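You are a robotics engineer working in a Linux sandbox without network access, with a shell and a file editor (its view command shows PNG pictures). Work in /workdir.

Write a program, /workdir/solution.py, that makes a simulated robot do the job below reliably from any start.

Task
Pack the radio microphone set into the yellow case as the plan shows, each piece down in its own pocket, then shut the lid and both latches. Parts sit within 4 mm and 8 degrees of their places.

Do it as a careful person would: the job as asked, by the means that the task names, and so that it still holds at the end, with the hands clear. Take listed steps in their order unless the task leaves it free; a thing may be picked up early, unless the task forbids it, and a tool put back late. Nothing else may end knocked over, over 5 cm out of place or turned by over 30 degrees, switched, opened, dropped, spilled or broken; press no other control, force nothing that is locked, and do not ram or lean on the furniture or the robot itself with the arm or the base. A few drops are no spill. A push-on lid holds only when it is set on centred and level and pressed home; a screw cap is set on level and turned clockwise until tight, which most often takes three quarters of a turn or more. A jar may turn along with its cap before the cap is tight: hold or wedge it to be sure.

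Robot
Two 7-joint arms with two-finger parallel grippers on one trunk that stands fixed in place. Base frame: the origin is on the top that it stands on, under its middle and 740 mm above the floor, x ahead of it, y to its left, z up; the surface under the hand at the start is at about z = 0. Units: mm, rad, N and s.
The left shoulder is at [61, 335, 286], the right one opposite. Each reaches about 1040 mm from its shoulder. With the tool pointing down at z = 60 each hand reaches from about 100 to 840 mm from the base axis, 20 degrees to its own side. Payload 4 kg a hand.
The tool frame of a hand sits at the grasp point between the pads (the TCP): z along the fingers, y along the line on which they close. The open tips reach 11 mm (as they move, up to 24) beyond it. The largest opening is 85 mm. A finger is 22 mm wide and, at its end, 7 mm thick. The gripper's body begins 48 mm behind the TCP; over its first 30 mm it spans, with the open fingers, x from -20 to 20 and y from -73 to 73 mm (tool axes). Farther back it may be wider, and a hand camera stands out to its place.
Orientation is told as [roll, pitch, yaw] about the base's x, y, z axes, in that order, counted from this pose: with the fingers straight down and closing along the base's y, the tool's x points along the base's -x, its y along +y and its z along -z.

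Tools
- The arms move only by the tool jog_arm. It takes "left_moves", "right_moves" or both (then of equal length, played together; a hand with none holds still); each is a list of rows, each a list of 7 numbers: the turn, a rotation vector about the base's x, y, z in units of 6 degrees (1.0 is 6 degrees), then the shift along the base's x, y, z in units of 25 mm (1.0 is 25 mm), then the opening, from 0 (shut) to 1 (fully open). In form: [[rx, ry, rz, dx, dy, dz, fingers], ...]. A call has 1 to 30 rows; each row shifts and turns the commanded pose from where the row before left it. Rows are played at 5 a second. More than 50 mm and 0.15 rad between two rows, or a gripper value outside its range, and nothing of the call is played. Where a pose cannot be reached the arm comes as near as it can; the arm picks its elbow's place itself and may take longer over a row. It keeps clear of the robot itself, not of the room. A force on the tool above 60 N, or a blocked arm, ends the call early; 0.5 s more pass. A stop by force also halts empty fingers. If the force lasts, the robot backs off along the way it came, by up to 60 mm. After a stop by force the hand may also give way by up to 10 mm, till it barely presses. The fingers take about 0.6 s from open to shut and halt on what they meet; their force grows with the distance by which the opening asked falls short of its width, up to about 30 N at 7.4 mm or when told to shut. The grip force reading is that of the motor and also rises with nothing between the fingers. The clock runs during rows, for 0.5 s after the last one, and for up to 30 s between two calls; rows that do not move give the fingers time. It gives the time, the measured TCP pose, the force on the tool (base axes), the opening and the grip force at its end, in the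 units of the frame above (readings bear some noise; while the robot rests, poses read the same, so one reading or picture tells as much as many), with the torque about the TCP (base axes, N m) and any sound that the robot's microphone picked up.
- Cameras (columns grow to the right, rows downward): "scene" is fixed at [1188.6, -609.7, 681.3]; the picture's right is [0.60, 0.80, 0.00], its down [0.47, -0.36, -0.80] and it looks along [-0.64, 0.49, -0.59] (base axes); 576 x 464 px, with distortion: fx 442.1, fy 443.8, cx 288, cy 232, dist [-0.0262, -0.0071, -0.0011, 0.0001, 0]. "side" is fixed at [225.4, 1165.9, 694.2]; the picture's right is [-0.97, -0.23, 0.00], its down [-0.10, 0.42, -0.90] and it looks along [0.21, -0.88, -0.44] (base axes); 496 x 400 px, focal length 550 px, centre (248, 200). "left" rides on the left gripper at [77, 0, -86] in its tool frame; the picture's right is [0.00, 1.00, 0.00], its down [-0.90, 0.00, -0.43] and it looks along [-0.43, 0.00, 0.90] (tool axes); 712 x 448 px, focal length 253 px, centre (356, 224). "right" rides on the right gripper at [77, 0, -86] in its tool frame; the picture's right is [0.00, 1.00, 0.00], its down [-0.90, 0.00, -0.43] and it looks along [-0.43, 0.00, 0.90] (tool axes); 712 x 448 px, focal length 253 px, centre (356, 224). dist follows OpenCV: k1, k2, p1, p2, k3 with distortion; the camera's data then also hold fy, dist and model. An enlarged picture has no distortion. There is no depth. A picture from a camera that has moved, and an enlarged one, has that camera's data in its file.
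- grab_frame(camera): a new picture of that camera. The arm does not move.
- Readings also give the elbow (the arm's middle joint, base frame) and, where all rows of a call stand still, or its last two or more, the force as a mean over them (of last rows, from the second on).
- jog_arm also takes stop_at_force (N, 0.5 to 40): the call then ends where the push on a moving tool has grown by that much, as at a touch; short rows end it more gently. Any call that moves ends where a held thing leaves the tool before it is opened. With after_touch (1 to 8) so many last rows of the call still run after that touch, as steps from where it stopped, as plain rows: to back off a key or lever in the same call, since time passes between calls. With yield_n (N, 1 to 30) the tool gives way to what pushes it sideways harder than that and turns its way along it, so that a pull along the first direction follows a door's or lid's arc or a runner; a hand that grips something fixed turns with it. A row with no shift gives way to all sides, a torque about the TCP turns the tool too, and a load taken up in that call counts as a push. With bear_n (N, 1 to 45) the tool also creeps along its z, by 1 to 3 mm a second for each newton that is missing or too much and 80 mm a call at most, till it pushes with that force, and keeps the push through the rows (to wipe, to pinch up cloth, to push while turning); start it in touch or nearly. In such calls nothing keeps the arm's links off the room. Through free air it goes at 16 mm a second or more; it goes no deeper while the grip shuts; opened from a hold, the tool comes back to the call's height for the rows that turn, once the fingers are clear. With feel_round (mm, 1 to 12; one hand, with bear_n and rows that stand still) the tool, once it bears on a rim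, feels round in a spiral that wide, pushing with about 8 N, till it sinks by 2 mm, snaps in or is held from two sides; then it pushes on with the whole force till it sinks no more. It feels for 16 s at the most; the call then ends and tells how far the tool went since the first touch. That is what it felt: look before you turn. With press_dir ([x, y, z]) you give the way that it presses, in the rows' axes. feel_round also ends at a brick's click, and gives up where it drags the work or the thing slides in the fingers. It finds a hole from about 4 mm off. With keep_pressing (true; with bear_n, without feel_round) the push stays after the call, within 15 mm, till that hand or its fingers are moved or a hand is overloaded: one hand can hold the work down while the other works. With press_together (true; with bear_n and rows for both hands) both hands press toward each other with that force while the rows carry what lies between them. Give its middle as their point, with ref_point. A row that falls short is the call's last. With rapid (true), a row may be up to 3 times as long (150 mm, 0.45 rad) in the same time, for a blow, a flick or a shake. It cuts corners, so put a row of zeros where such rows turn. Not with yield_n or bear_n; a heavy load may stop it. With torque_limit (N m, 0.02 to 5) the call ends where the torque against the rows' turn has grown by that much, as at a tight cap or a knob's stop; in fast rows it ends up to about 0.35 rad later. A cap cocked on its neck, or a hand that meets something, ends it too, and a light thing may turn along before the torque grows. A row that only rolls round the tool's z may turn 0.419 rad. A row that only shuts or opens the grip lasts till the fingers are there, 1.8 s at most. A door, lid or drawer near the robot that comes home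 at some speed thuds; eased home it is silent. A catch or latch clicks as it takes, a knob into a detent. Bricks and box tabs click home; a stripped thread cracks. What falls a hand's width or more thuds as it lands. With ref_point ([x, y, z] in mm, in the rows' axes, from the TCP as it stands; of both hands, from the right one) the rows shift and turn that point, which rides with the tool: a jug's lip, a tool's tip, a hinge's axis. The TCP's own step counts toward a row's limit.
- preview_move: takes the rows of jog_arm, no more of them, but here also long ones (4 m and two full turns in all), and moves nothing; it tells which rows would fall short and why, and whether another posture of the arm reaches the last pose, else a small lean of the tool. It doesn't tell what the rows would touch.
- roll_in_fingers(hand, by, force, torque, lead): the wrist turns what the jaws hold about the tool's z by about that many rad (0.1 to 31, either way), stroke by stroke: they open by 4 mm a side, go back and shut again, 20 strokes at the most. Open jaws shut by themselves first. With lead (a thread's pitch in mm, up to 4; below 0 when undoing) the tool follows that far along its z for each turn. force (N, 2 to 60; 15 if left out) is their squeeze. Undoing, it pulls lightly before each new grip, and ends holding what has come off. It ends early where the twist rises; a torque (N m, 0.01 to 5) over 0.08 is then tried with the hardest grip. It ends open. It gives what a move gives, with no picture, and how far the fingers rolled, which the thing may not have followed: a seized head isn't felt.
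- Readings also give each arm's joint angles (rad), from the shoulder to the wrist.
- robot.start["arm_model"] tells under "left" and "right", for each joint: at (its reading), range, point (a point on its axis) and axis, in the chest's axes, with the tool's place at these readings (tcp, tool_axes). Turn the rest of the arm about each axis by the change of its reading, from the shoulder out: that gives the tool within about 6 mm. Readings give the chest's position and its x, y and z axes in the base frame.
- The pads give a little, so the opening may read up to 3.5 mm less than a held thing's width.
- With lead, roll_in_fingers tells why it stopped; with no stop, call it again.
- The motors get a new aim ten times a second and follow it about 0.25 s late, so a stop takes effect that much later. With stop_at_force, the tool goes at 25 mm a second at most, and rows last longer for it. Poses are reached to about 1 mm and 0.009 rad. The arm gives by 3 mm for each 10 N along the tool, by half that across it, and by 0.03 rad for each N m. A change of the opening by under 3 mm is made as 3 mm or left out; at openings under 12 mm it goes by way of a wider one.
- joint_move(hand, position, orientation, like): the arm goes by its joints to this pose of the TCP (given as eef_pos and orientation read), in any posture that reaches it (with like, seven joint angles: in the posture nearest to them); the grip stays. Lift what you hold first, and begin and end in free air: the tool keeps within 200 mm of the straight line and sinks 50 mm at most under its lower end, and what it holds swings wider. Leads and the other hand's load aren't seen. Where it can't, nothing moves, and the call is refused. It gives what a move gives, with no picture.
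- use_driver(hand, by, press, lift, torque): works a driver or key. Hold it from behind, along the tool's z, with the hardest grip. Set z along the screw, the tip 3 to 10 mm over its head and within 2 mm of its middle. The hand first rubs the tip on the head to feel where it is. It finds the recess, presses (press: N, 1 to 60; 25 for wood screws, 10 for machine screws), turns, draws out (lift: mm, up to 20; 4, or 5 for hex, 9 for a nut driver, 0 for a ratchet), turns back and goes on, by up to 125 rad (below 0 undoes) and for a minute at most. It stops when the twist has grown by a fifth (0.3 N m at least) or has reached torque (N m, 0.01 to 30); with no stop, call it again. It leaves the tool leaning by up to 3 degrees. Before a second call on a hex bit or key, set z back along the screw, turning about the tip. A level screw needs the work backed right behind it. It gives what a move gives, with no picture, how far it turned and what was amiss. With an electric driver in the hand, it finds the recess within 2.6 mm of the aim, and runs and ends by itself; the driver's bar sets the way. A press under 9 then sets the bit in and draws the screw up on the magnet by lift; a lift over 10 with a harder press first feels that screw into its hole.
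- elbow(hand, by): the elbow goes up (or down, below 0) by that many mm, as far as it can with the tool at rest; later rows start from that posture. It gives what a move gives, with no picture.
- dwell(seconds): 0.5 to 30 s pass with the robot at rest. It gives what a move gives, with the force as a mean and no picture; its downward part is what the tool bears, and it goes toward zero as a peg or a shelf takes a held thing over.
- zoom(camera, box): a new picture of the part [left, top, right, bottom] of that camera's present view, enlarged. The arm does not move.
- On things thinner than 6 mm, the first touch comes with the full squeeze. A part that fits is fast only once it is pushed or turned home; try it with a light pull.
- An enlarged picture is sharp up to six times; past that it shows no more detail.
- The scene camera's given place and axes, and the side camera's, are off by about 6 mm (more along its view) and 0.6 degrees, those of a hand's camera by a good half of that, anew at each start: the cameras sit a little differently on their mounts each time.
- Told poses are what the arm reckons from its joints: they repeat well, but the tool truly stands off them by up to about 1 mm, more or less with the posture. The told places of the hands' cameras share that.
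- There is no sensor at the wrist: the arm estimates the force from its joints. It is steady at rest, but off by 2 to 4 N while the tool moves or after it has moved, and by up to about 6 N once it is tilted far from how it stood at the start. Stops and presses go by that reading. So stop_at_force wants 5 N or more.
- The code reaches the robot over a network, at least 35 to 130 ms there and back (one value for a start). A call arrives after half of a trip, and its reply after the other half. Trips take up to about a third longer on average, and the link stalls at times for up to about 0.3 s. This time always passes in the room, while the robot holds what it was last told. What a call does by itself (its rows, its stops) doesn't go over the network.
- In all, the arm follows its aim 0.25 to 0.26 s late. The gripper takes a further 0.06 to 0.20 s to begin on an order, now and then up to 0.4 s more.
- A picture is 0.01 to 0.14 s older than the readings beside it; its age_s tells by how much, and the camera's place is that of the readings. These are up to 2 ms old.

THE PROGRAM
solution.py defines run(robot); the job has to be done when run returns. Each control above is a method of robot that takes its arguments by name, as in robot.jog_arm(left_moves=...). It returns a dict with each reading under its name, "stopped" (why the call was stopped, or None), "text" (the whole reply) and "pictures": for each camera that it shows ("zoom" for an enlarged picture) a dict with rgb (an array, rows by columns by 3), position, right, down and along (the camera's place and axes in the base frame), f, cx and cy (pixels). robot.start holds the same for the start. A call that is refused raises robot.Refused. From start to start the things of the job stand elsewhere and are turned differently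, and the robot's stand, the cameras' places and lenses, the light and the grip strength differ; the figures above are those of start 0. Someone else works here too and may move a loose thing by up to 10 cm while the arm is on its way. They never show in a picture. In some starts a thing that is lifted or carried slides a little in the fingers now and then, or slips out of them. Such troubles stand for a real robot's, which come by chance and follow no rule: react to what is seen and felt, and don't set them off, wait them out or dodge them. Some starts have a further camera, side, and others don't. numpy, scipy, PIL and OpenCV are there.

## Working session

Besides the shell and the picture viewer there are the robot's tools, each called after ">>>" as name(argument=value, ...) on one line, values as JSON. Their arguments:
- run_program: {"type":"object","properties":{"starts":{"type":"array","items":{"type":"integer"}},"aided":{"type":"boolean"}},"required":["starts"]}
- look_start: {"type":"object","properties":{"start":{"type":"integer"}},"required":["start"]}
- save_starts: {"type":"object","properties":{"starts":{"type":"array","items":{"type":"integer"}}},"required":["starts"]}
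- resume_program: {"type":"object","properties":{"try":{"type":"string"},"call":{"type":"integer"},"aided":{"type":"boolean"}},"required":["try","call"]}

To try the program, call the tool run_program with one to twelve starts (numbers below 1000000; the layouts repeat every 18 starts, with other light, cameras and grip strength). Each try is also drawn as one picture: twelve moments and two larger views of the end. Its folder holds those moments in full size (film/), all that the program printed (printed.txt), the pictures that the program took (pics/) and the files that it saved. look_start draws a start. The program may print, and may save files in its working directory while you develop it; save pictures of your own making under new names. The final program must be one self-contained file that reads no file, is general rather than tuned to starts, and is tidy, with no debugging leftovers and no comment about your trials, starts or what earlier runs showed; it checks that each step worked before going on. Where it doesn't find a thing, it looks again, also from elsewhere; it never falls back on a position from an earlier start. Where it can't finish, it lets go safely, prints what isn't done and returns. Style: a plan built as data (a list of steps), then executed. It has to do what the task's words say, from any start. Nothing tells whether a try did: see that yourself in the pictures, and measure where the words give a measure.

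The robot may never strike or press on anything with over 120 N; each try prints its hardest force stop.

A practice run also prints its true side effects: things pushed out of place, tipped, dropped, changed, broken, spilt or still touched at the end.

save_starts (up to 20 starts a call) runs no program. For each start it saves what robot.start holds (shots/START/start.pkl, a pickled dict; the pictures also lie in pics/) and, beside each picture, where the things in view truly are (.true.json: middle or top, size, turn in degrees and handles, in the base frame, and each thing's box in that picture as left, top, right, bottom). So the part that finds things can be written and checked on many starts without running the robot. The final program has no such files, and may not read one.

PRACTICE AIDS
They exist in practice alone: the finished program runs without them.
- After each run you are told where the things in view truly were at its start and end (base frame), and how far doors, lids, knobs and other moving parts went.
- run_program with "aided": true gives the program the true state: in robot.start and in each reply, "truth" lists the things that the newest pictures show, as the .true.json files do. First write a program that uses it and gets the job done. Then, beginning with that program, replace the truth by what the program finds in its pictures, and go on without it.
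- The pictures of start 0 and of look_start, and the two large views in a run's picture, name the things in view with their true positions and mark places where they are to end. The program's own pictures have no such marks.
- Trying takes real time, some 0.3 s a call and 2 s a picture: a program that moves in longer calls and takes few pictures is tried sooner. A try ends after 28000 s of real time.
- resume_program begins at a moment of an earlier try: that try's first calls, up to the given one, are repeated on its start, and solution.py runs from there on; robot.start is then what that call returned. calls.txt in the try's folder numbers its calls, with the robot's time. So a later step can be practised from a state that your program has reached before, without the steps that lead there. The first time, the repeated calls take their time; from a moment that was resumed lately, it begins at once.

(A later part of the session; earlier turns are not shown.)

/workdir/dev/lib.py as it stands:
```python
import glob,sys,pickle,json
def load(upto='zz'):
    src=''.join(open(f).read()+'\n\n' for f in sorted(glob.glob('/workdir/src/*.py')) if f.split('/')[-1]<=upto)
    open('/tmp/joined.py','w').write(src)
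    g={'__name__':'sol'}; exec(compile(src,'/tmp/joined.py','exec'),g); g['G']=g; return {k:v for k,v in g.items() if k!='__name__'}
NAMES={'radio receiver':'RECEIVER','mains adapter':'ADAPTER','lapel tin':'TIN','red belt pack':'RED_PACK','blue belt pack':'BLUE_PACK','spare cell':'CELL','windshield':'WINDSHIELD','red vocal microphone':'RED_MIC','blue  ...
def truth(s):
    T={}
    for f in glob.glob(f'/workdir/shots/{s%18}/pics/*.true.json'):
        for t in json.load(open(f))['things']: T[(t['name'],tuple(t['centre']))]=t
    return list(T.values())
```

```bash
cd /workdir; ls; wc -l src/*.py dev/*.py; cat dev/fake.py
```

```text
dev
out
pics
runs
shots
solution.py
src
start0
     9 src/0_head.py
   183 src/a_geometry.py
   154 src/b_things.py
   206 src/c_arm.py
   170 src/d_grasps.py
   237 src/e_pictures.py
   166 src/f_outlines.py
   139 src/g_finding.py
   147 src/h_hand.py
   251 src/i_workplace.py
   175 src/j_packing.py
   151 src/k_closing.py
    86 src/l_job.py
    32 src/z_plan.py
    39 dev/base.py
     5 dev/build.py
    83 dev/debug.py
    29 dev/ex1.py
    38 dev/ex2.py
    52 dev/ex3.py
    39 dev/ex4.py
    52 dev/ex5.py
    34 dev/ex6.py
    28 dev/ex7.py
    66 dev/fake.py
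     9 dev/k1.py
    37 dev/kin0.py
    11 dev/lib.py
    17 dev/m1.py
    58 dev/m2.py
    15 dev/m3.py
    24 dev/m4.py
    20 dev/m5.py
    37 dev/m6.py
    16 dev/m7.py
    14 dev/mont.py
     7 dev/o1.py
    23 dev/o2.py
     7 dev/only_survey.py
     3 dev/show.py
     6 dev/show2.py
     8 dev/sub.py
    14 dev/summ.py
    10 dev/t1.py
    44 dev/t2.py
    32 dev/t3.py
    21 dev/t4.py
    45 dev/tools.py
    26 dev/v1.py
    32 dev/v2.py
    17 dev/v3.py
    25 dev/v4.py
    13 dev/v5.py
     9 dev/v6.py
    12 dev/v7.py
     8 dev/v8.py
    19 dev/vis.py
    32 dev/watches.py
     7 dev/x1.py
    14 dev/x2.py
  3263 total
# offline run of the planning with a kinematic robot and perfect sight
import sys; sys.path.insert(0,'/workdir/dev')
from lib import *
import time
globals().update(load())
from t2 import scene_of
class Fake:
    Refused=KeyError
    def __init__(s,start):
        s.start=start; s.arms={n:Arm(n,start) for n in('left','right')}; s.q={}; s.pose={}; s.open={n:85. for n in s.arms}; s.width={n:0 for n in s.arms}; s.t=0
    def reply(s,**k):
        d={}
        for n in s.arms: d.update({n+'_eef_pos':s.pose[n][:3],n+'_orientation':s.pose[n][3:],n+'_joint angles':s.q[n],n+'_opening':max(s.open[n],s.width[n]),n+'_contact_force':[0,0,0]})
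        return {**d,**k}
    def dwell(s,seconds): s.t+=seconds+.5; return s.reply()
    def joint_move(s,hand,position,orientation,like): s.q[hand]=np.array(like); s.pose[hand]=np.r_[position,orientation]; s.t+=3; return s.reply()
    def jog_arm(s,**k):
        n='left' if 'left_moves' in k else 'right'; a=s.arms[n]; f=Frame.of_tool(s.pose[n])
        for r in np.array(k[n+'_moves']):
            assert np.linalg.norm(r[3:6])<=2 and np.linalg.norm(r[:3])*np.radians(6)<=.15,r
            for i in range(3):
                f=Frame(f.origin+r[3:6]*25/3,spin(r[:3]*np.radians(6)/3)@f.axes)
                for _ in range(2): s.q[n]=s.q[n]+a.correction(s.q[n],f.origin,f.axes)[0]
            s.open[n]=r[6]*85; s.t+=.2
        s.t+=.7; s.pose[n]=f.tool_pose(); return s.reply(heard='click')
def job_for(s,jitter=None,say=True):
    start=pickle.load(open(f'/workdir/shots/{s%18}/start.pkl','rb')); r=Fake(start); j=Job(r); j.scene=G['Scene'](); sc=scene_of(truth(s))
    j.scene.case=Case(Frame(sc.case.frame.origin,sc.case.frame.axes)); j.scene.board=Frame(sc.board.origin,sc.board.axes)
    j.scene.pieces=[Piece(next(k for k in THE_SET if k.name==p.kind.name),Frame(p.frame.origin,p.frame.axes)) for p in sc.pieces]
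    j.spots=[p.frame.origin*(1,1,0) for p in j.scene.pieces]; j.notes=[]
    for h in j.hands: r.q[h.side]=h.arm.posture(h.park); r.pose[h.side]=h.park
    for h in j.hands: h.aim=h.park; h.read(r.reply())
    j.make_sure=lambda h,p:None; j.follow_case=lambda *a:True; j.sits=lambda *a:True; j.lose=lambda p:None; j.see_shut_case=lambda:None; j.survey=lambda:None
    def wl(h): h.load.frame=h.tool@h.held
    j.watch_load=wl
    for h in j.hands:
        h.look=lambda *a:None
        def fingers(o,h=h,f=h.fingers):
            r.width[h.side]=j.next_width if o<h.opening-1 else 0; f(o)
        h.fingers=fingers
        def feel(p,h=h,f=h.feel,**k):
            if h.pressing: f(shifted(p,8*UP)); return 8
            return f(p,**k)
        h.feel=feel
    def wrap_(name,pre):
        f=getattr(j,name)
        def g(*a,**k): pre(*a,**k); return f(*a,**k)
        setattr(j,name,g)
    def tk(t,route):
        j.next_width=t.grasp.width; p=taking(t.piece,t.grasp)
        j.notes.append(f"{t.piece.kind.name[-4:]}:{t.hand.side[0]}{np.degrees(p[4]):.0f}{'F' if t.target.cost==9 else ''}{'T' if t.grasp.twist else ''}{'W' if t.grasp.width>t.piece.kind.size[1] else ''}"+(f'/{t.piece.turns}' if t.piece.turns else ''))
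    wrap_('take',tk); wrap_('set_down',lambda h,t:j.notes.append('(stage)'))
    wrap_('swing_lid',lambda a:(setattr(j,'next_width',70),j.notes.append(f'LID{np.degrees(a):.0f}')))
    wrap_('raise_latch',lambda a:setattr(j,'next_width',36))
    f=j.share_latch
    def sl(x):
        o=f(x); j.notes.append(f'hold {o[0].side[0]}{j.scene.case.frame.local(o[1][1][0][:3])[:2].round()}'); return o
    j.share_latch=sl
    return j
def play(j,steps=None):
    for st in steps or [st for st in make_plan(j)[5:] if st.name!='check the pockets']:
        if not any(attempt(st.name,st.action,*st.arguments) for _ in range(min(st.tries,2))) and st.needed: return False
    return True
if __name__=='__main__':
    for s in eval(sys.argv[1]):
        t0=time.time(); j=job_for(s); ok=play(j); print(s,ok,' '.join(j.notes),f'{j.robot.t:.0f}s cpu {time.time()-t0:.0f}',flush=True)
```

```bash
cd /workdir; cat src/0_head.py src/a_geometry.py src/b_things.py
```

```text
"""Packs the radio microphone set into the yellow case, then shuts the lid and both latches."""

import itertools
from collections import Counter, namedtuple

import cv2
import numpy as np
from PIL import Image, ImageDraw, ImageFont
from scipy.spatial.transform import Rotation
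# ---------------------------------------------------------------- geometry

DOWN = np.diag([-1.0, 1.0, -1.0])       # the tool's axes at orientation [0, 0, 0]
UP = np.array([0.0, 0.0, 1.0])
LENS = np.array([77.0, 0.0, -86.0])     # a hand camera's place in its tool frame
FULL_OPENING, WIDEST_GRIP = 85.0, 70.0


def turn(roll=0.0, pitch=0.0, yaw=0.0):
    return Rotation.from_euler("xyz", [roll, pitch, yaw]).as_matrix()


def spin(vector):
    return Rotation.from_rotvec(vector).as_matrix()


def wrap(angle):
    return (angle + np.pi) % (2 * np.pi) - np.pi


def unit(vector):
    return vector / np.maximum(np.linalg.norm(vector, axis=-1, keepdims=True), 1e-9)


class Frame:
    """A rigid placement; calling it maps local points to the outer frame."""

    def __init__(self, origin=(0, 0, 0), axes=None):
        self.origin = np.array(origin, float)
        self.axes = np.eye(3) if axes is None else np.array(axes, float)

    @staticmethod
    def flat(x, y, yaw, z=0.0):
        return Frame((x, y, z), turn(yaw=yaw))

    @staticmethod
    def of_tool(pose):
        return Frame(pose[:3], turn(*pose[3:]) @ DOWN)

    def __call__(self, points):
        return np.asarray(points, float) @ self.axes.T + self.origin

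    def __matmul__(self, inner):
        return Frame(self(inner.origin), self.axes @ inner.axes)

    def inverse(self):
        return Frame(-self.origin @ self.axes, self.axes.T)

    def local(self, points):
        return (np.asarray(points, float) - self.origin) @ self.axes

    def shifted(self, shift):
        return Frame(self.origin + shift, self.axes)

    @property
    def yaw(self):
        return np.arctan2(self.axes[1, 0], self.axes[0, 0])

    def tool_pose(self, near_yaw=0.0):
        """[x, y, z, roll, pitch, yaw] of a tool in this frame."""
        roll, pitch, yaw = Rotation.from_matrix(self.axes @ DOWN).as_euler("xyz")
        return np.r_[self.origin, roll, pitch, near_yaw + wrap(yaw - near_yaw)]


def shifted(pose, shift):
    return np.r_[pose[:3] + shift, pose[3:]]


def tool_axes(poses):
    return Rotation.from_euler("xyz", poses[:, 3:]).as_matrix() @ DOWN


def between(poses, stride=20.0, swing=0.1):
    """Closely spaced poses along straight legs through the given ones."""
    out = [np.array(poses[:1], float)]
    for a, b in zip(poses, poses[1:]):
        count = max(np.linalg.norm(b[:3] - a[:3]) / stride, np.abs(b[3:] - a[3:]).sum() / swing, 1)
        out.append(np.linspace(a, b, int(np.ceil(count)) + 1)[1:])
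    return np.concatenate(out)


def oblong(x, y, z, length, width):
    return np.array([(x + sx * length / 2, y + sy * width / 2, z) for sx, sy in ((-1, -1), (1, -1), (1, 1), (-1, 1))])


def circle(x, y, z, radius, count=40):
    angles = np.arange(count) * 2 * np.pi / count
    return np.c_[x + radius * np.cos(angles), y + radius * np.sin(angles), np.full(count, z)]


Solid = namedtuple("Solid", "name frame half round")


def block(name, frame, low, high, round=False):
    """A box, or an upright cylinder, between two corners in a frame."""
    low, high = np.array(low, float), np.array(high, float)
    return Solid(name, frame @ Frame((low + high) / 2), (high - low) / 2, round)


def rod(name, a, b, radius):
    """A cylinder between two points."""
    a, b = np.array(a, float), np.array(b, float)
    along = unit(b - a)
    across = unit(np.cross(along, np.eye(3)[np.argmin(np.abs(along))]))
    frame = Frame((a + b) / 2, np.c_[across, np.cross(along, across), along])
    return Solid(name, frame, np.array([radius, radius, np.linalg.norm(b - a) / 2]), True)


class Solids:
    """A set of obstacles that answers distance and line-of-sight questions."""

    def __init__(self, solids):
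        self.solids = list(solids)
        self.centre = np.array([s.frame.origin for s in self.solids], np.float32).reshape(-1, 3)
        self.axes = np.array([s.frame.axes for s in self.solids], np.float32).reshape(-1, 3, 3)
        self.half = np.array([s.half for s in self.solids], np.float32).reshape(-1, 3)
        self.extent = np.einsum("mij,mj->mi", np.abs(self.axes), self.half)

    def clearance(self, centres, radii, far=40.0):
        """The least gap to each set of spheres (sets, spheres, 3), up to `far`."""
        points = centres.reshape(-1, 3).astype(np.float32)
        radii = np.broadcast_to(radii, centres.shape[:2]).ravel().astype(np.float32)
        x, y, z = np.ascontiguousarray(points.T)
        reach = radii + np.float32(far)
        gaps = np.full(len(points), far, np.float32)
        for solid, centre, axes, half, extent in zip(self.solids, self.centre, self.axes, self.half, self.extent):
            near = np.flatnonzero((np.abs(z - centre[2]) - extent[2] < reach) & (np.abs(x - centre[0]) - extent[0] < reach)
                                  & (np.abs(y - centre[1]) - extent[1] < reach))
            if len(near):
                local = np.abs((points[near] - centre) @ axes)
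                if solid.round:
                    local[:, :2] = np.hypot(local[:, :1], local[:, 1:2]) * np.float32([1, 0])
                over = local - half
                gap = np.linalg.norm(np.maximum(over, 0), axis=1) + np.minimum(over.max(1), 0)
                gaps[near] = np.minimum(gaps[near], gap - radii[near])
        return gaps.reshape(centres.shape[:2]).min(1)

    def hide(self, eye, points, spare=1.5):
        """Which points are out of sight from the eye."""
        start = np.einsum("mi,mij->mj", eye - self.centre, self.axes)
        way = np.einsum("ni,mij->nmj", points - eye, self.axes) + 1e-9
        one, two = (-self.half - start) / way, (self.half - start) / way
        enter, leave = np.minimum(one, two).max(2), np.maximum(one, two).min(2)
        limit = 1 - spare / np.linalg.norm(points - eye, axis=1)
        return ((enter < leave) & (leave > 0) & (enter < limit[:, None])).any(1)


def tip_reach(opening):
    """How far the finger tips reach beyond the TCP at an opening."""
    return np.sqrt(57.5 ** 2 - (opening / 2 - 5.7) ** 2) - 33.0


def chain(a, b, radius, count):
    return np.c_[np.linspace(a, b, count), np.full(count, radius)]


def hand_spheres(opening):
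    """Spheres (x, y, z, radius) in the tool frame that fill the gripper, its camera and the wrist."""
    half, tip = opening / 2, tip_reach(opening)
    crank = np.radians(33.3) - np.arcsin((half - 5.7) / 57.5)
    knuckle = np.array([0, 30.6 + 31.7 * np.cos(crank), -83.5 + 31.7 * np.sin(crank)])
    heel = np.array([0, half + 25.5, tip - 51])
    quarter = np.concatenate([
        chain((7.7, half + 3.5, tip - 3.3), (7.7, half + 3.5, tip - 35), 3.7, 8),
        chain((4, half + 7, tip - 21), (5, half + 8, tip - 33), 5.5, 3),
        chain((11, half + 9, tip - 43), heel + (11, 0, 2), 7.5, 3),
        chain(heel + (11, 3, -6), knuckle + (11, 0, 0), 8, 4),
        chain((13, half + 6, tip - 52), (13, 13, -77), 7, 4),
        chain((5, 45, -82), (5, 28, -84), 12, 2),
    ])
    fingers = np.concatenate([quarter * (sx, sy, 1, 1) for sx in (1, -1) for sy in (1, -1)])
    tips = np.array([(0, side * (half + 3.5), tip - 3.5, 3.7) for side in (1, -1)])
    body = np.concatenate([
        chain((0, -17, -82), (0, 17, -82), 22, 3),
        chain((0, 0, -110), (0, 0, -130), 40, 2),
        chain((0, 0, -160), (0, 0, -310), 43, 7),
        chain((-40, 0, -94), (-40, 0, -112), 17, 2),
        chain((82, 0, -97), (82, 0, -97), 20, 1),
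        chain((62, 0, -110), (45, 0, -120), 11, 2),
        chain((66, -34, -150), (66, 34, -150), 17, 5),
        chain((42, -32, -150), (42, 32, -150), 17, 2),
    ])
    return np.concatenate([fingers, tips, body])
# ---------------------------------------------------------------- the set, the case, the plan and the stand
# Case frame: origin on the table under the case's middle, x along the hinge, -y toward the latches.
# Piece frame: origin in the piece's middle, z up and x along its print (a microphone's head at +x).

FOAM_TOP, POCKET_FLOOR, CHANNEL_FLOOR, RIM = 46.0, 26.0, 39.0, 62.0
LID_OPEN, LATCH_OPEN = np.radians(100), np.radians(70)
LID_DEPTH = 48.0
SHEET_LEAN = np.radians(60.5)
MIC_RADIUS = 15.0
MIC_ROLLS = np.radians([15, -15])     # its twelve-sided body lies still in the channel only when rolled onto a flat

Kind = namedtuple("Kind", "name form size tint bevel label text")
RECEIVER = Kind("receiver", "box", (140, 42, 64), "pale", 3.0, None, "RECEIVER")
ADAPTER = Kind("mains adapter", "box", (70, 36, 56), "pale", 3.0, None, "12 V")
RED_PACK = Kind("red belt pack", "box", (58, 22, 66), "red", 2.6, (46.4, 13.6), "PACK 1")
BLUE_PACK = Kind("blue belt pack", "box", (58, 22, 66), "blue", 2.6, (46.4, 13.6), "PACK 2")
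CELL = Kind("spare cell", "box", (36, 20, 58), "green", 2.4, (28.8, 12.4), "3.7 V")
TIN = Kind("lapel tin", "round", (42, 42, 52), "gold", 0.0, (28.5, 14), "LAPEL")
WINDSHIELD = Kind("windshield", "round", (42, 42, 60), "orange", 0.0, None, None)
RED_MIC = Kind("red microphone", "mic", (202, 48, 42), "red", 0.0, None, None)
BLUE_MIC = Kind("blue microphone", "mic", (202, 48, 42), "blue", 0.0, None, None)
THE_SET = [RED_MIC, BLUE_MIC, RED_PACK, BLUE_PACK, CELL, CELL, WINDSHIELD, WINDSHIELD, RECEIVER, ADAPTER, TIN]

Pocket = namedtuple("Pocket", "name kinds x y yaw")
POCKETS = [
    Pocket("rear microphone pocket", (RED_MIC, BLUE_MIC), -41.1, -30.2, np.pi),
    Pocket("front microphone pocket", (BLUE_MIC, RED_MIC), 41.1, -84.2, 0.0),
    Pocket("right windshield pocket", (WINDSHIELD,), 118.2, -30.2, 0.0),
    Pocket("left windshield pocket", (WINDSHIELD,), -118.2, -84.2, 0.0),
    Pocket("adapter pocket", (ADAPTER,), 46.1, 76.0, 0.0),
    Pocket("tin pocket", (TIN,), 120.3, 76.0, 0.0),
    Pocket("receiver pocket", (RECEIVER,), -75.2, 76.0, 0.0),
    Pocket("outer cell pocket", (CELL,), 108.3, 22.0, 0.0),
    Pocket("inner cell pocket", (CELL,), 42.1, 22.0, 0.0),
    Pocket("outer belt pack pocket", (RED_PACK, BLUE_PACK), -112.2, 22.0, 0.0),
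    Pocket("inner belt pack pocket", (BLUE_PACK, RED_PACK), -34.1, 22.0, 0.0),
]


def seat(pocket):
    """Where a piece sits in its pocket, in the case frame."""
    kind = pocket.kinds[0]
    height = CHANNEL_FLOOR + MIC_RADIUS - 0.5 if kind.form == "mic" else POCKET_FLOOR + kind.size[2] / 2
    return Frame.flat(pocket.x, pocket.y, pocket.yaw, height)


def rests(kind):
    """Each way in which a piece can rest on the table: its frame there, and the quarter turns that stand it up."""
    length, width, height = kind.size
    if kind.form == "mic":
        return [(Frame((0, 0, 19), turn(pitch=-0.039)), 0)]
    ways = [(height, 0, 0, 0), (length, 0, 90, 1), (length, 0, -90, 1), (height, 180, 0, 2)]
    ways += [(width, roll, 0, 1 if length <= WIDEST_GRIP else 2) for roll in (90, -90) if kind.form == "box"]
    return [(Frame((0, 0, tall / 2), turn(*np.radians([roll, pitch]))), turns) for tall, roll, pitch, turns in ways]


class Piece:
    def __init__(self, kind, frame):
        self.kind, self.frame = kind, frame
        self.pocket = self.seat = None

    @property
    def turns(self):
        """The quarter turns that stand it up; 3 if it lies on other things."""
        return next((turns for frame, turns in rests(self.kind)
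                     if frame.axes[2] @ self.frame.axes[2] > 0.998 and abs(frame.origin[2] - self.frame.origin[2]) < 2), 3)

    def solids(self):
        name, half = self.kind.name, np.array(self.kind.size) / 2
        if self.kind.form == "mic":
            return [rod(name, *self.frame([(x0, 0, 0), (x1, 0, 0)]), radius)
                    for x0, x1, radius in ((-101, 49, MIC_RADIUS), (49, 61, 24), (61, 101, 20))]
        return [block(name, self.frame, -half, half, self.kind.form == "round")]

    def skin(self):
        """Small spheres spread over the piece, in its own frame."""
        spheres = []
        for solid in Piece(self.kind, Frame()).solids():
            grid = np.array(list(itertools.product(*(np.linspace(-1, 1, int(half // 12) + 2) for half in solid.half))))
            if solid.round:
                grid[:, :2] /= np.maximum(np.linalg.norm(grid[:, :2], axis=1, keepdims=True), 1)
            spheres.append(np.c_[solid.frame(grid * (solid.half - 3)), np.full(len(grid), 3.0)])
        return np.concatenate(spheres)


def lid_frame(angle):
    return Frame((0, 125, RIM), turn(roll=-angle))


def latch_frame(x, angle):
    return Frame((x, -131, 22), turn(roll=angle))


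class Case:
    def __init__(self, frame):
        self.frame = frame
        self.lid = LID_OPEN
        self.latches = {100.0: LATCH_OPEN, -100.0: LATCH_OPEN}

    def solids(self):
        base, lid = self.frame, self.frame @ lid_frame(self.lid)
        out = [block("foam", base, (-165, -125, 0), (165, 125, FOAM_TOP - 2)),
               block("lid", lid, (-168, -253, 33), (168, 0, LID_DEPTH + 4)),
               block("lid", lid, (-125, -257, 0), (125, -250, 16)),
               block("tab", lid, (-35, -278, 22), (35, -250, 30))]
        for x0, y0, x1, y1 in ((-165, -125, 165, -118), (-165, 118, 165, 125), (-165, -125, -158, 125), (158, -125, 165, 125)):
            out.append(block("wall", base, (x0, y0, 0), (x1, y1, RIM)))
            out.append(block("lid", lid, (x0, y0 - 125, 0), (x1, y1 - 125, LID_DEPTH)))
        for x, angle in self.latches.items():
            out.append(block("latch", base @ latch_frame(x, angle), (-18, -25, 0), (18, 3, 60)))
            out.append(block("ribs", base, (x - 28, -137, 0), (x + 28, -125, RIM)))
        return out


def sheet_frame(board):
    """The plan's sheet: origin in the middle of its lower edge, y up its face."""
    return board @ Frame((0, -96.5, 0), turn(roll=SHEET_LEAN))


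def on_sheet(points):
    """Where the plan draws points of the case, in the board's frame."""
    return sheet_frame(Frame())(np.asarray(points, float) * (1.09, 0.92, 0) + (0, 150, 0))


def board_solids(board):
    return [block("plan", sheet_frame(board), (-213, 0, -12), (213, 303, 3)),
            block("plan", board, (-213, -20, 0), (213, 100, 130)),
            block("plan", board, (-213, 30, 0), (213, 70, 240))]


TABLE = block("table", Frame(), (-2000, -2000, -100), (2000, 2000, 0))
MAST = [rod("mast", (-10, 0, 0), (-10, 0, 120), 50),
        block("mast", Frame(), (-112, -27, 98), (82, 27, 122)),
        rod("mast", (0, 0, 120), (-170, 0, 900), 24)]


class Scene:
    """What is known of the things on the table."""

    def __init__(self):
        self.case = self.board = None
        self.pieces = []
        self.clutter = []

    def solids(self, without=None):
        out = [TABLE, *MAST, *self.clutter]
        out += self.case.solids() if self.case else []
        out += board_solids(self.board) if self.board else []
        for piece in self.pieces:
            if piece.pocket:
                piece.frame = self.case.frame @ piece.seat
            if piece is not without:
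                out += piece.solids()
        return out
```

```bash
cd /workdir; cat src/c_arm.py src/d_grasps.py
```

```text
# ---------------------------------------------------------------- arms and routes

WRIST = 310.0                                                       # from the TCP back to the wrist
JOINT_SPARE = np.array([0.15, 0.1, 0.15, 0.05, 0.15, 0.06, 0.12])   # kept from the ends of the joints' ranges
ELBOW_BEND = 0.3                                                    # the least bend of a stretched arm
LINK_RADIUS = 47.0
ROUTE_GAP, LINK_GAP = 22.0, 10.0

Route = namedtuple("Route", "poses joints")


class Arm:
    """An arm's kinematics, and how its controller follows a path of the tool."""

    def __init__(self, side, start):
        model = start["arm_model"][side]
        chest = Frame(start["chest position"], np.transpose(start["chest axes"]))
        self.at = np.array(model["at"])
        self.points = chest(model["point"])
        self.hinges = unit(np.array(model["axis"]) @ chest.axes.T)
        self.tool = chest @ Frame(model["tcp"], np.transpose(model["tool_axes"]))
        self.low, self.high = np.transpose(model["range"]) + np.outer([1, -1], JOINT_SPARE)
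        self.low[3] = ELBOW_BEND
        self.skew = np.cross(np.eye(3), self.hinges[:, None])
        self.square = self.skew @ self.skew
        self.shoulder = np.r_[self.points[0, :2], self.points[1, 2]]
        self.upper, self.fore = np.linalg.norm(np.diff(self.points[1::2], axis=0), axis=1)
        self.base = rod("arm base", self.shoulder * (1, 1, 0), self.shoulder + 50 * UP, 48)
        self.swing = np.sign(self.hinges[0, 2])                      # the first joint's sense about z
        self.twist = -np.sign(self.hinges[6] @ self.tool.axes[:, 2])  # the last joint's, with the fingers down

    def forward(self, joints):
        """The joints' points and axes, the TCP and the tool's axes."""
        change = (joints - self.at)[:, None, None]
        turns = np.eye(3) + np.sin(change) * self.skew + (1 - np.cos(change)) * self.square
        total = np.empty((8, 3, 3))
        total[0] = np.eye(3)
        for i in range(7):
            np.dot(total[i], turns[i], out=total[i + 1])
        links = np.diff(np.r_[np.zeros((1, 3)), self.points, self.tool.origin[None]], axis=0)
        points = np.cumsum(np.einsum("nij,nj->ni", total, links), axis=0)
        return points[:7], np.einsum("nij,nj->ni", total[:7], self.hinges), points[7], total[7] @ self.tool.axes

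    def correction(self, joints, origin, axes):
        """The least change of the joints toward a tool frame, the error before it, and the free motions."""
        points, hinges, tcp, now = self.forward(joints)
        off = axes @ now.T
        error = np.r_[(origin - tcp) / 300, (off - off.T)[[2, 0, 1], [1, 2, 0]] / 2]
        lever = (tcp - points) / 300
        sweep = hinges[:, [1, 2, 0]] * lever[:, [2, 0, 1]] - hinges[:, [2, 0, 1]] * lever[:, [1, 2, 0]]
        jacobian = np.r_[sweep.T, hinges.T]
        inverse = np.linalg.solve(jacobian @ jacobian.T + 3e-4 * np.eye(6), jacobian).T
        return inverse @ error, np.linalg.norm(error), np.eye(7) - inverse @ jacobian

    def follow(self, joints, poses):
        """The joint angles along closely spaced poses, or None where the arm cannot keep to them."""
        low, high = np.minimum(self.low, joints - 0.02), np.maximum(self.high, joints + 0.02)
        track = []
        for origin, axes in zip(poses[:, :3], tool_axes(poses)):
            change, error, _ = self.correction(joints, origin, axes)
            joints = joints + change
            if error > 0.2 or np.abs(change).max() > 0.35 or (joints < low).any() or (joints > high).any():
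                return None
            track.append(joints)
        return np.array(track)

    def bearing(self, pose):
        return np.arctan2(*(self.wrist(pose) - self.shoulder)[1::-1])

    def wrist(self, pose):
        return pose[:3] - WRIST * Frame.of_tool(pose).axes[:, 2]

    def elbow_up(self, poses):
        """Elbows and wrists at poses with the elbow on top, the arm's stretch, and whether the joints allow it."""
        fingers = tool_axes(poses)[:, :, 2]
        wrists = poses[:, :3] - WRIST * fingers
        stretch = np.linalg.norm(wrists - self.shoulder, axis=1)
        along = unit(wrists - self.shoulder)
        foot = (self.upper ** 2 - self.fore ** 2 + stretch ** 2) / (2 * stretch)
        rise = np.sqrt(np.maximum(self.upper ** 2 - foot ** 2, 0))
        elbows = self.shoulder + foot[:, None] * along + rise[:, None] * unit(UP - along[:, 2:] * along)
        bend = np.arccos(np.clip((unit(elbows - self.shoulder) * unit(wrists - elbows)).sum(1), -1, 1))
        nod = np.arccos(np.clip((unit(wrists - elbows) * fingers).sum(1), -1, 1))
        return elbows, wrists, stretch, (bend > self.low[3] + 0.03) & (bend < self.high[3] - 0.03) & (nod < self.high[5] - 0.02)

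    def posture(self, pose):
        """The joint angles with the elbow on top for a pose, or None."""
        bearing, frame = self.bearing(pose), Frame.of_tool(pose)
        for last in (0.0, 2.1, -2.1):
            joints = np.array([self.swing * bearing, 0.5, 0, 1.4, 0, 1.2, last])
            if np.trace(self.forward(joints)[3].T @ frame.axes) < 0.5:
                continue
            for step in range(40):
                change, error, free = self.correction(joints, frame.origin, frame.axes)
                if step < 32:
                    change = change + free @ (0.4 * np.array([self.swing * bearing - joints[0], 0, -joints[2], 0, 0, 0, 0]))
                joints = joints + change * min(1, 0.4 / max(np.abs(change).max(), 1e-9))
            joints[::2] = wrap(joints[::2])
            if error < 0.01 and (joints > self.low).all() and (joints < self.high).all():
                return joints
        return None

    def solids(self, joints, opening):
        """The whole arm as an obstacle."""
        points, _, tcp, axes = self.forward(joints)
        tool = Frame(tcp, axes)
        corners = [points[1], points[3], points[5], tool((0, 0, -100))]
        links = [rod("arm", a - 30 * unit(b - a), b + 30 * unit(b - a), 50) for a, b in zip(corners, corners[1:])]
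        return [self.base, *links,
                block("arm", tool, (-20, -opening / 2 - 14, -45), (20, opening / 2 + 14, tip_reach(opening))),
                block("arm", tool, (-22, -76, -100), (22, 76, -20)),
                block("arm", tool, (0, -52, -170), (103, 52, -76))]


class Space:
    """The room that one arm has to move in."""

    def __init__(self, arm, solids):
        self.arm = arm
        self.for_links = Solids(solids)
        self.for_hand = Solids([*solids, arm.base])

    def gaps(self, poses, spheres):
        """The clearance of spheres that ride on the tool, at each pose."""
        centres = np.einsum("nij,kj->nki", tool_axes(poses), spheres[:, :3]) + poses[:, None, :3]
        return self.for_hand.clearance(centres, spheres[:, 3])

    def link_gaps(self, elbows, wrists):
        share = np.linspace(0, 1, 13)[:, None]
        upper = self.arm.shoulder + share[3:] * (elbows - self.arm.shoulder)[:, None]
        fore = elbows[:, None] + share[1:] * (wrists - elbows)[:, None]
        return self.for_links.clearance(np.concatenate([upper, fore], axis=1), LINK_RADIUS)

    def arm_gaps(self, poses):
        """The links' clearance at poses with the elbow on top (below 0 where out of reach), and the stretch."""
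        elbows, wrists, stretch, allowed = self.arm.elbow_up(poses)
        return np.where(allowed, self.link_gaps(elbows, wrists), -1.0), stretch

    def trace(self, joints, poses):
        """The joint angles after straight legs through poses, or None if the arm jams or its links hit something."""
        track = self.arm.follow(joints, between(poses))
        if track is None:
            return None
        points = np.array([self.arm.forward(q)[0] for q in np.r_[track[:-1:2], track[-1:]]])
        gaps = self.link_gaps(points[:, 3], points[:, 5])
        return track[-1] if gaps.min() >= min(LINK_GAP, gaps[0] - 1) else None

    def free(self, poses, spheres):
        """Whether the hand keeps well clear on the way; near the ends it may be as close as it is there."""
        way = between(poses)
        gaps = self.arm_gaps(way)[0]
        if gaps.min() < min(LINK_GAP, gaps[0] - 1):
            return False
        gaps = self.gaps(way, spheres)
        run = np.r_[0, np.cumsum(np.linalg.norm(np.diff(way[:, :3], axis=0), axis=1))]
        need = np.minimum(ROUTE_GAP, np.minimum(gaps[0] - 2 + 0.08 * run, gaps[-1] - 2 + 0.08 * (run[-1] - run)))
        return gaps[-1] > 0 and (gaps >= need).all()

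    def windings(self, joints, start, goal):
        """The goal with each yaw that the wrist can turn to from here."""
        swing = self.arm.bearing(goal) - self.arm.bearing(start)
        turns = sorted(wrap(goal[5] - start[5]) + 2 * np.pi * np.arange(-1, 2), key=abs)
        return [np.r_[goal[:5], start[5] + by] for by in turns
                if abs(joints[6] + self.arm.twist * (by - swing)) < np.pi + 0.4]

    def ways(self, start, goal, loaded, count):
        """Lists of corner poses from start to goal: plain ones first, then detours, short and low ones first."""
        def raised(pose, height, along_tool=False):
            way = unit(self.arm.wrist(pose) - pose[:3]) if along_tool else UP
            return shifted(pose, way * max(height - pose[2], 0) / way[2])

        def effort(poses):
            poses = np.array(poses)
            return np.linalg.norm(np.diff(poses[:, :3], axis=0), axis=1).sum() + loaded * 2 * poses[:, 2].max()

        top = max(start[2], goal[2])
        found = [[start, raised(start, h), raised(goal, h), goal] for h in (top, top + 50, 250, 390) if h >= top]
        dice = np.random.default_rng(0)
        for _ in range(count):
            height = dice.uniform(min(start[2], goal[2], 200), 420)
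            a, b = (raised(pose, height * dice.choice([1, 1, 0.7, 0]), dice.random() < 0.5) for pose in (start, goal))
            shares = np.sort(dice.uniform(0.1, 0.9, dice.integers(1, 3)))
            aside = dice.normal(0, 130, 2)
            vias = []
            for share, turned in zip(shares, np.sort(np.clip(shares + dice.normal(0, 0.4, len(shares)), 0, 1))):
                via = np.r_[a[:2] + share * (b[:2] - a[:2]) + aside + dice.normal(0, 70, 2), height, a[3:] + turned * (b[3:] - a[3:])]
                if not loaded:
                    via[3:5] *= dice.integers(2)
                vias.append(via)
            found.append([start, a, *vias, b, goal])
        return [[start, goal]] + sorted(found, key=effort)

    def route(self, joints, start, goal, spheres, loaded=False, detours=150):
        """A clear way that the arm can follow, or None."""
        goals = self.windings(joints, start, goal)
        patience = 10
        for options in zip(*(self.ways(start, end, loaded, detours) for end in goals)):
            for poses in options:
                if self.free(poses, spheres):
                    arrival = self.trace(joints, poses)
                    if arrival is not None:
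                        return Route(poses[1:], arrival)
                    patience -= 1
                    if not patience:
                        return None
        return None
# ---------------------------------------------------------------- choosing how to take and place a piece

HOVER = 75.0            # how far above its grasp the hand looks at a piece, and how far it lifts it
CARRY_BOTTOM = 104.0    # the height of a carried piece's underside over the case
LET_GO = 8.0            # how much wider than the piece the fingers open where they set it down
TILTS = np.radians([0, 12, -12, 24, -24, 35, -35, 45, -45])

Grasp = namedtuple("Grasp", "frame width twist cost")   # the closing fingers turn the piece by twist
Target = namedtuple("Target", "frame floor cost")       # the finger tips have to stay above floor
Transfer = namedtuple("Transfer", "hand piece grasp target opening rise")


def grasp_at(centre, heading, tilt, width, below):
    """The tool frame whose pads straddle a point and reach that far below it."""
    axes = turn(pitch=tilt, yaw=heading) @ DOWN
    beyond = (below - 11 * abs(np.sin(tilt))) / np.cos(tilt)
    return Frame(centre - axes[:, 2] * (tip_reach(width) - beyond), axes)


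def fallen_grasps(piece):
    """The ways to take a piece however it lies, in its own frame."""
    kind, up = piece.kind, piece.frame.axes[2]
    size = np.array([2 * MIC_RADIUS] * 3 if kind.form == "mic" else kind.size, float)
    centre = np.array([15.0 * (kind.form == "mic"), 0, 0])
    found = []
    for axis, sign, tilt, short in itertools.product((0, 1, 2) if kind.form == "box" else (1,), (1, -1), TILTS, (-6, 0, 4, 10)):
        if size[axis] <= WIDEST_GRIP and abs(up[axis]) < 0.65:
            across = sign * np.eye(3)[axis]
            along = spin(tilt * across) @ unit(across * (up @ across) - up)
            tip = centre - along * max(short, np.abs(along) @ size / 2 - 48 + short)
            frame = Frame(tip - along * tip_reach(size[axis]), np.c_[np.cross(across, along), across, along])
            found.append(Grasp(frame, size[axis], 0.0, (tilt / 0.6) ** 2 + 3 * abs(up[axis]) + short / 3 + 2))
    return found


def grasps(piece, awkward):
    """The ways to take a piece from above, in its own frame; awkward ones turn it on the table first."""
    if piece.turns:
        return fallen_grasps(piece)
    kind = piece.kind
    length, width, height = kind.size
    twists, rolls = (0,), (0,)
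    if kind.form == "mic":
        centre, below, rolls = (15, 0, 0), 6, MIC_ROLLS
        sides = [(heading, 2 * MIC_RADIUS - 1, 0) for heading in (0, 180)]
    elif kind.form == "round":
        centre, below = (0, 0, height / 2 - (23 if kind is WINDSHIELD else 12)), 11
        sides = [(heading, width, 0) for heading in range(0, 360, 30)]
    else:
        centre, below, sides = (0, 0, height / 2 - 13), 13, [(0, width, 0), (180, width, 0)]
        sides += [(90, length, 2.5), (270, length, 2.5)] if length <= WIDEST_GRIP else []
        twists = (20, -20, 35, -35) if awkward else (0,)
    found = []
    for (heading, span, cost), tilt, twist, roll in itertools.product(sides, TILTS, twists, rolls):
        if not (twist and span > width):
            frame = grasp_at(np.array(centre, float), np.radians(heading), tilt, span, below + 3 * abs(tilt) * (kind.form != "mic"))
            found.append(Grasp(Frame(axes=turn(roll)) @ frame, span, np.radians(twist), cost + (tilt / 0.3) ** 2 + abs(twist) / 8))
    return found


def seats(case, pocket):
    """The ways a piece fits its pocket; its print reads as on the plan where that can be done."""
    kind, place = pocket.kinds[0], case @ seat(pocket)
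    if kind.form == "mic":
        return [Target(place @ Frame(axes=turn(roll)), FOAM_TOP + 1, 0.0) for roll in MIC_ROLLS]
    return [Target(place @ Frame.flat(0, 0, np.radians(angle)), FOAM_TOP + 1, 9.0 * bool(angle and kind.text))
            for angle in range(0, 360, 180 if kind.form == "box" else 90)]


def taking(piece, grasp):
    """The tool's pose at which it takes a piece."""
    return (piece.frame @ Frame.flat(0, 0, grasp.twist) @ grasp.frame).tool_pose()


def putting(target, tool, width):
    """The tool's pose at which it lets a piece go; tool is its frame in the piece's."""
    frame = target.frame @ tool
    tips = frame(oblong(0, 0, tip_reach(width), 22, width + 14))
    return shifted(frame.tool_pose(), UP * max(0, target.floor - tips[:, 2].min()))


def over(pose, kind, target):
    """The pose above a place at which a carried piece clears everything in the case."""
    return shifted(pose, UP * (CARRY_BOTTOM - target.frame.origin[2] + kind.size[2] / 2))


def crowding(gap, least):
    return np.where(gap < least, np.inf, 12 / (np.abs(gap) + 1))


def stroke_costs(space, strokes, opening, least):
    """What straight strokes (from, to) cost in closeness and reach; infinite where there is no room."""
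    share = np.array([0, 0.12, 0.3, 0.55, 1])[:, None]
    poses = np.concatenate([a + share * (b - a) for a, b in strokes])
    hand = space.gaps(poses, hand_spheres(opening)).reshape(len(strokes), -1).min(1)
    links, stretch = (part.reshape(len(strokes), -1) for part in space.arm_gaps(poses))
    strain = np.maximum(stretch.max(1) - 680, 0) / 20 + np.maximum(300 - stretch.min(1), 0) / 20
    return crowding(hand, least) + 4 * crowding(links.min(1), LINK_GAP + 2) + strain


def placings(space, kind, tool, width, targets, least=1.5):
    """(cost, target, pose) for each target at which a hand has room to set a piece down; tool is its frame in the piece's."""
    def upright(target):
        _, across, along = (target.frame.axes @ tool.axes)[2]
        return abs(across) < 0.35 and along < -0.6

    targets = list(filter(upright, targets))
    if not targets:
        return []
    puts = [putting(target, tool, width) for target in targets]
    costs = stroke_costs(space, [(put, over(put, kind, target)) for put, target in zip(puts, targets)], width + LET_GO, least)
    falls = [put[2] - target.frame(tool.origin)[2] for put, target in zip(puts, targets)]
    return [(cost + target.cost + fall, target, put) for cost, target, put, fall in zip(costs, targets, puts, falls) if cost < np.inf and fall < 4]


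def transfers(hand, solids, piece, targets, awkward=False):
    """(cost, transfer) for each way in which the hand has room to take the piece and to set it down."""
    arm, space = hand.arm, Space(hand.arm, solids)
    own, skin = Solids(piece.solids()), piece.skin()
    found = []
    for grasp in grasps(piece, awkward):
        take = taking(piece, grasp)
        if not space.arm.elbow_up(take[None])[3][0]:
            continue
        turned = (piece.frame @ Frame.flat(0, 0, grasp.twist))(skin[:, :3])
        rises = [UP] + ([unit(arm.wrist(take) - take[:3]) / np.cos(take[4])] if abs(take[4]) > 0.1 else [])
        takes = []
        for rise, spare in itertools.product(rises, (28, 15)):
            span = (grasp.width + 22 * abs(np.sin(grasp.twist))) / np.cos(grasp.twist)
            opening = min(span + spare, FULL_OPENING)
            spheres = hand_spheres(opening)
            touch = own.clearance(Frame.of_tool(take)(spheres[:, :3]) + np.outer([0, 12, 25], rise)[:, None], spheres[:, 3])
            lifted = space.for_hand.clearance(turned + np.outer([12, 30, 50, HOVER], rise)[:, None], skin[:, 3])
            if touch.min() > 1 and (lifted.min() > 4 or rise is UP and not grasp.twist):
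                cost = stroke_costs(space, [(take, shifted(take, HOVER * rise))], opening, 3)[0]
                takes.append((cost + 20 / spare + (rise is not UP), opening, rise))
        takes = sorted((option for option in takes if option[0] < np.inf), key=lambda option: option[0])
        if not takes:
            continue
        for cost, target, put in placings(space, piece.kind, grasp.frame, grasp.width, targets):
            cost += grasp.cost + np.linalg.norm(take[:3] - arm.shoulder) / 250 + np.linalg.norm(take[:3] - put[:3]) / 100
            found.append((cost + takes[0][0], Transfer(hand, piece, grasp, target, *takes[0][1:])))
    return found


def load_spheres(piece, held, opening):
    """The hand with a piece in it; held is the piece's frame in the tool's."""
    skin = piece.skin()
    return np.r_[hand_spheres(opening), np.c_[held(skin[:, :3]), skin[:, 3]]]


def rehearse(transfer, solids):
    """The route to the piece, if the arm can go through the whole transfer from where it is."""
    hand, piece, grasp = transfer[:3]
    before, after = Space(hand.arm, solids + piece.solids()), Space(hand.arm, solids)
    lift = HOVER * transfer.rise
    way_in = before.route(hand.joints, hand.aim, shifted(taking(piece, grasp), lift), hand_spheres(transfer.opening))
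    if way_in is None:
        return None
    hover = way_in.poses[-1]
    joints = after.trace(way_in.joints, [hover, shifted(hover, -lift), hover])
    if joints is None:
        return None
    put = putting(transfer.target, grasp.frame, grasp.width)
    carry = after.route(joints, hover, over(put, piece.kind, transfer.target),
                        load_spheres(piece, grasp.frame.inverse(), grasp.width), loaded=True)
    if carry is None:
        return None
    above = carry.poses[-1]
    return None if after.trace(carry.joints, [above, np.r_[put[:3], above[3:]], above]) is None else way_in
```

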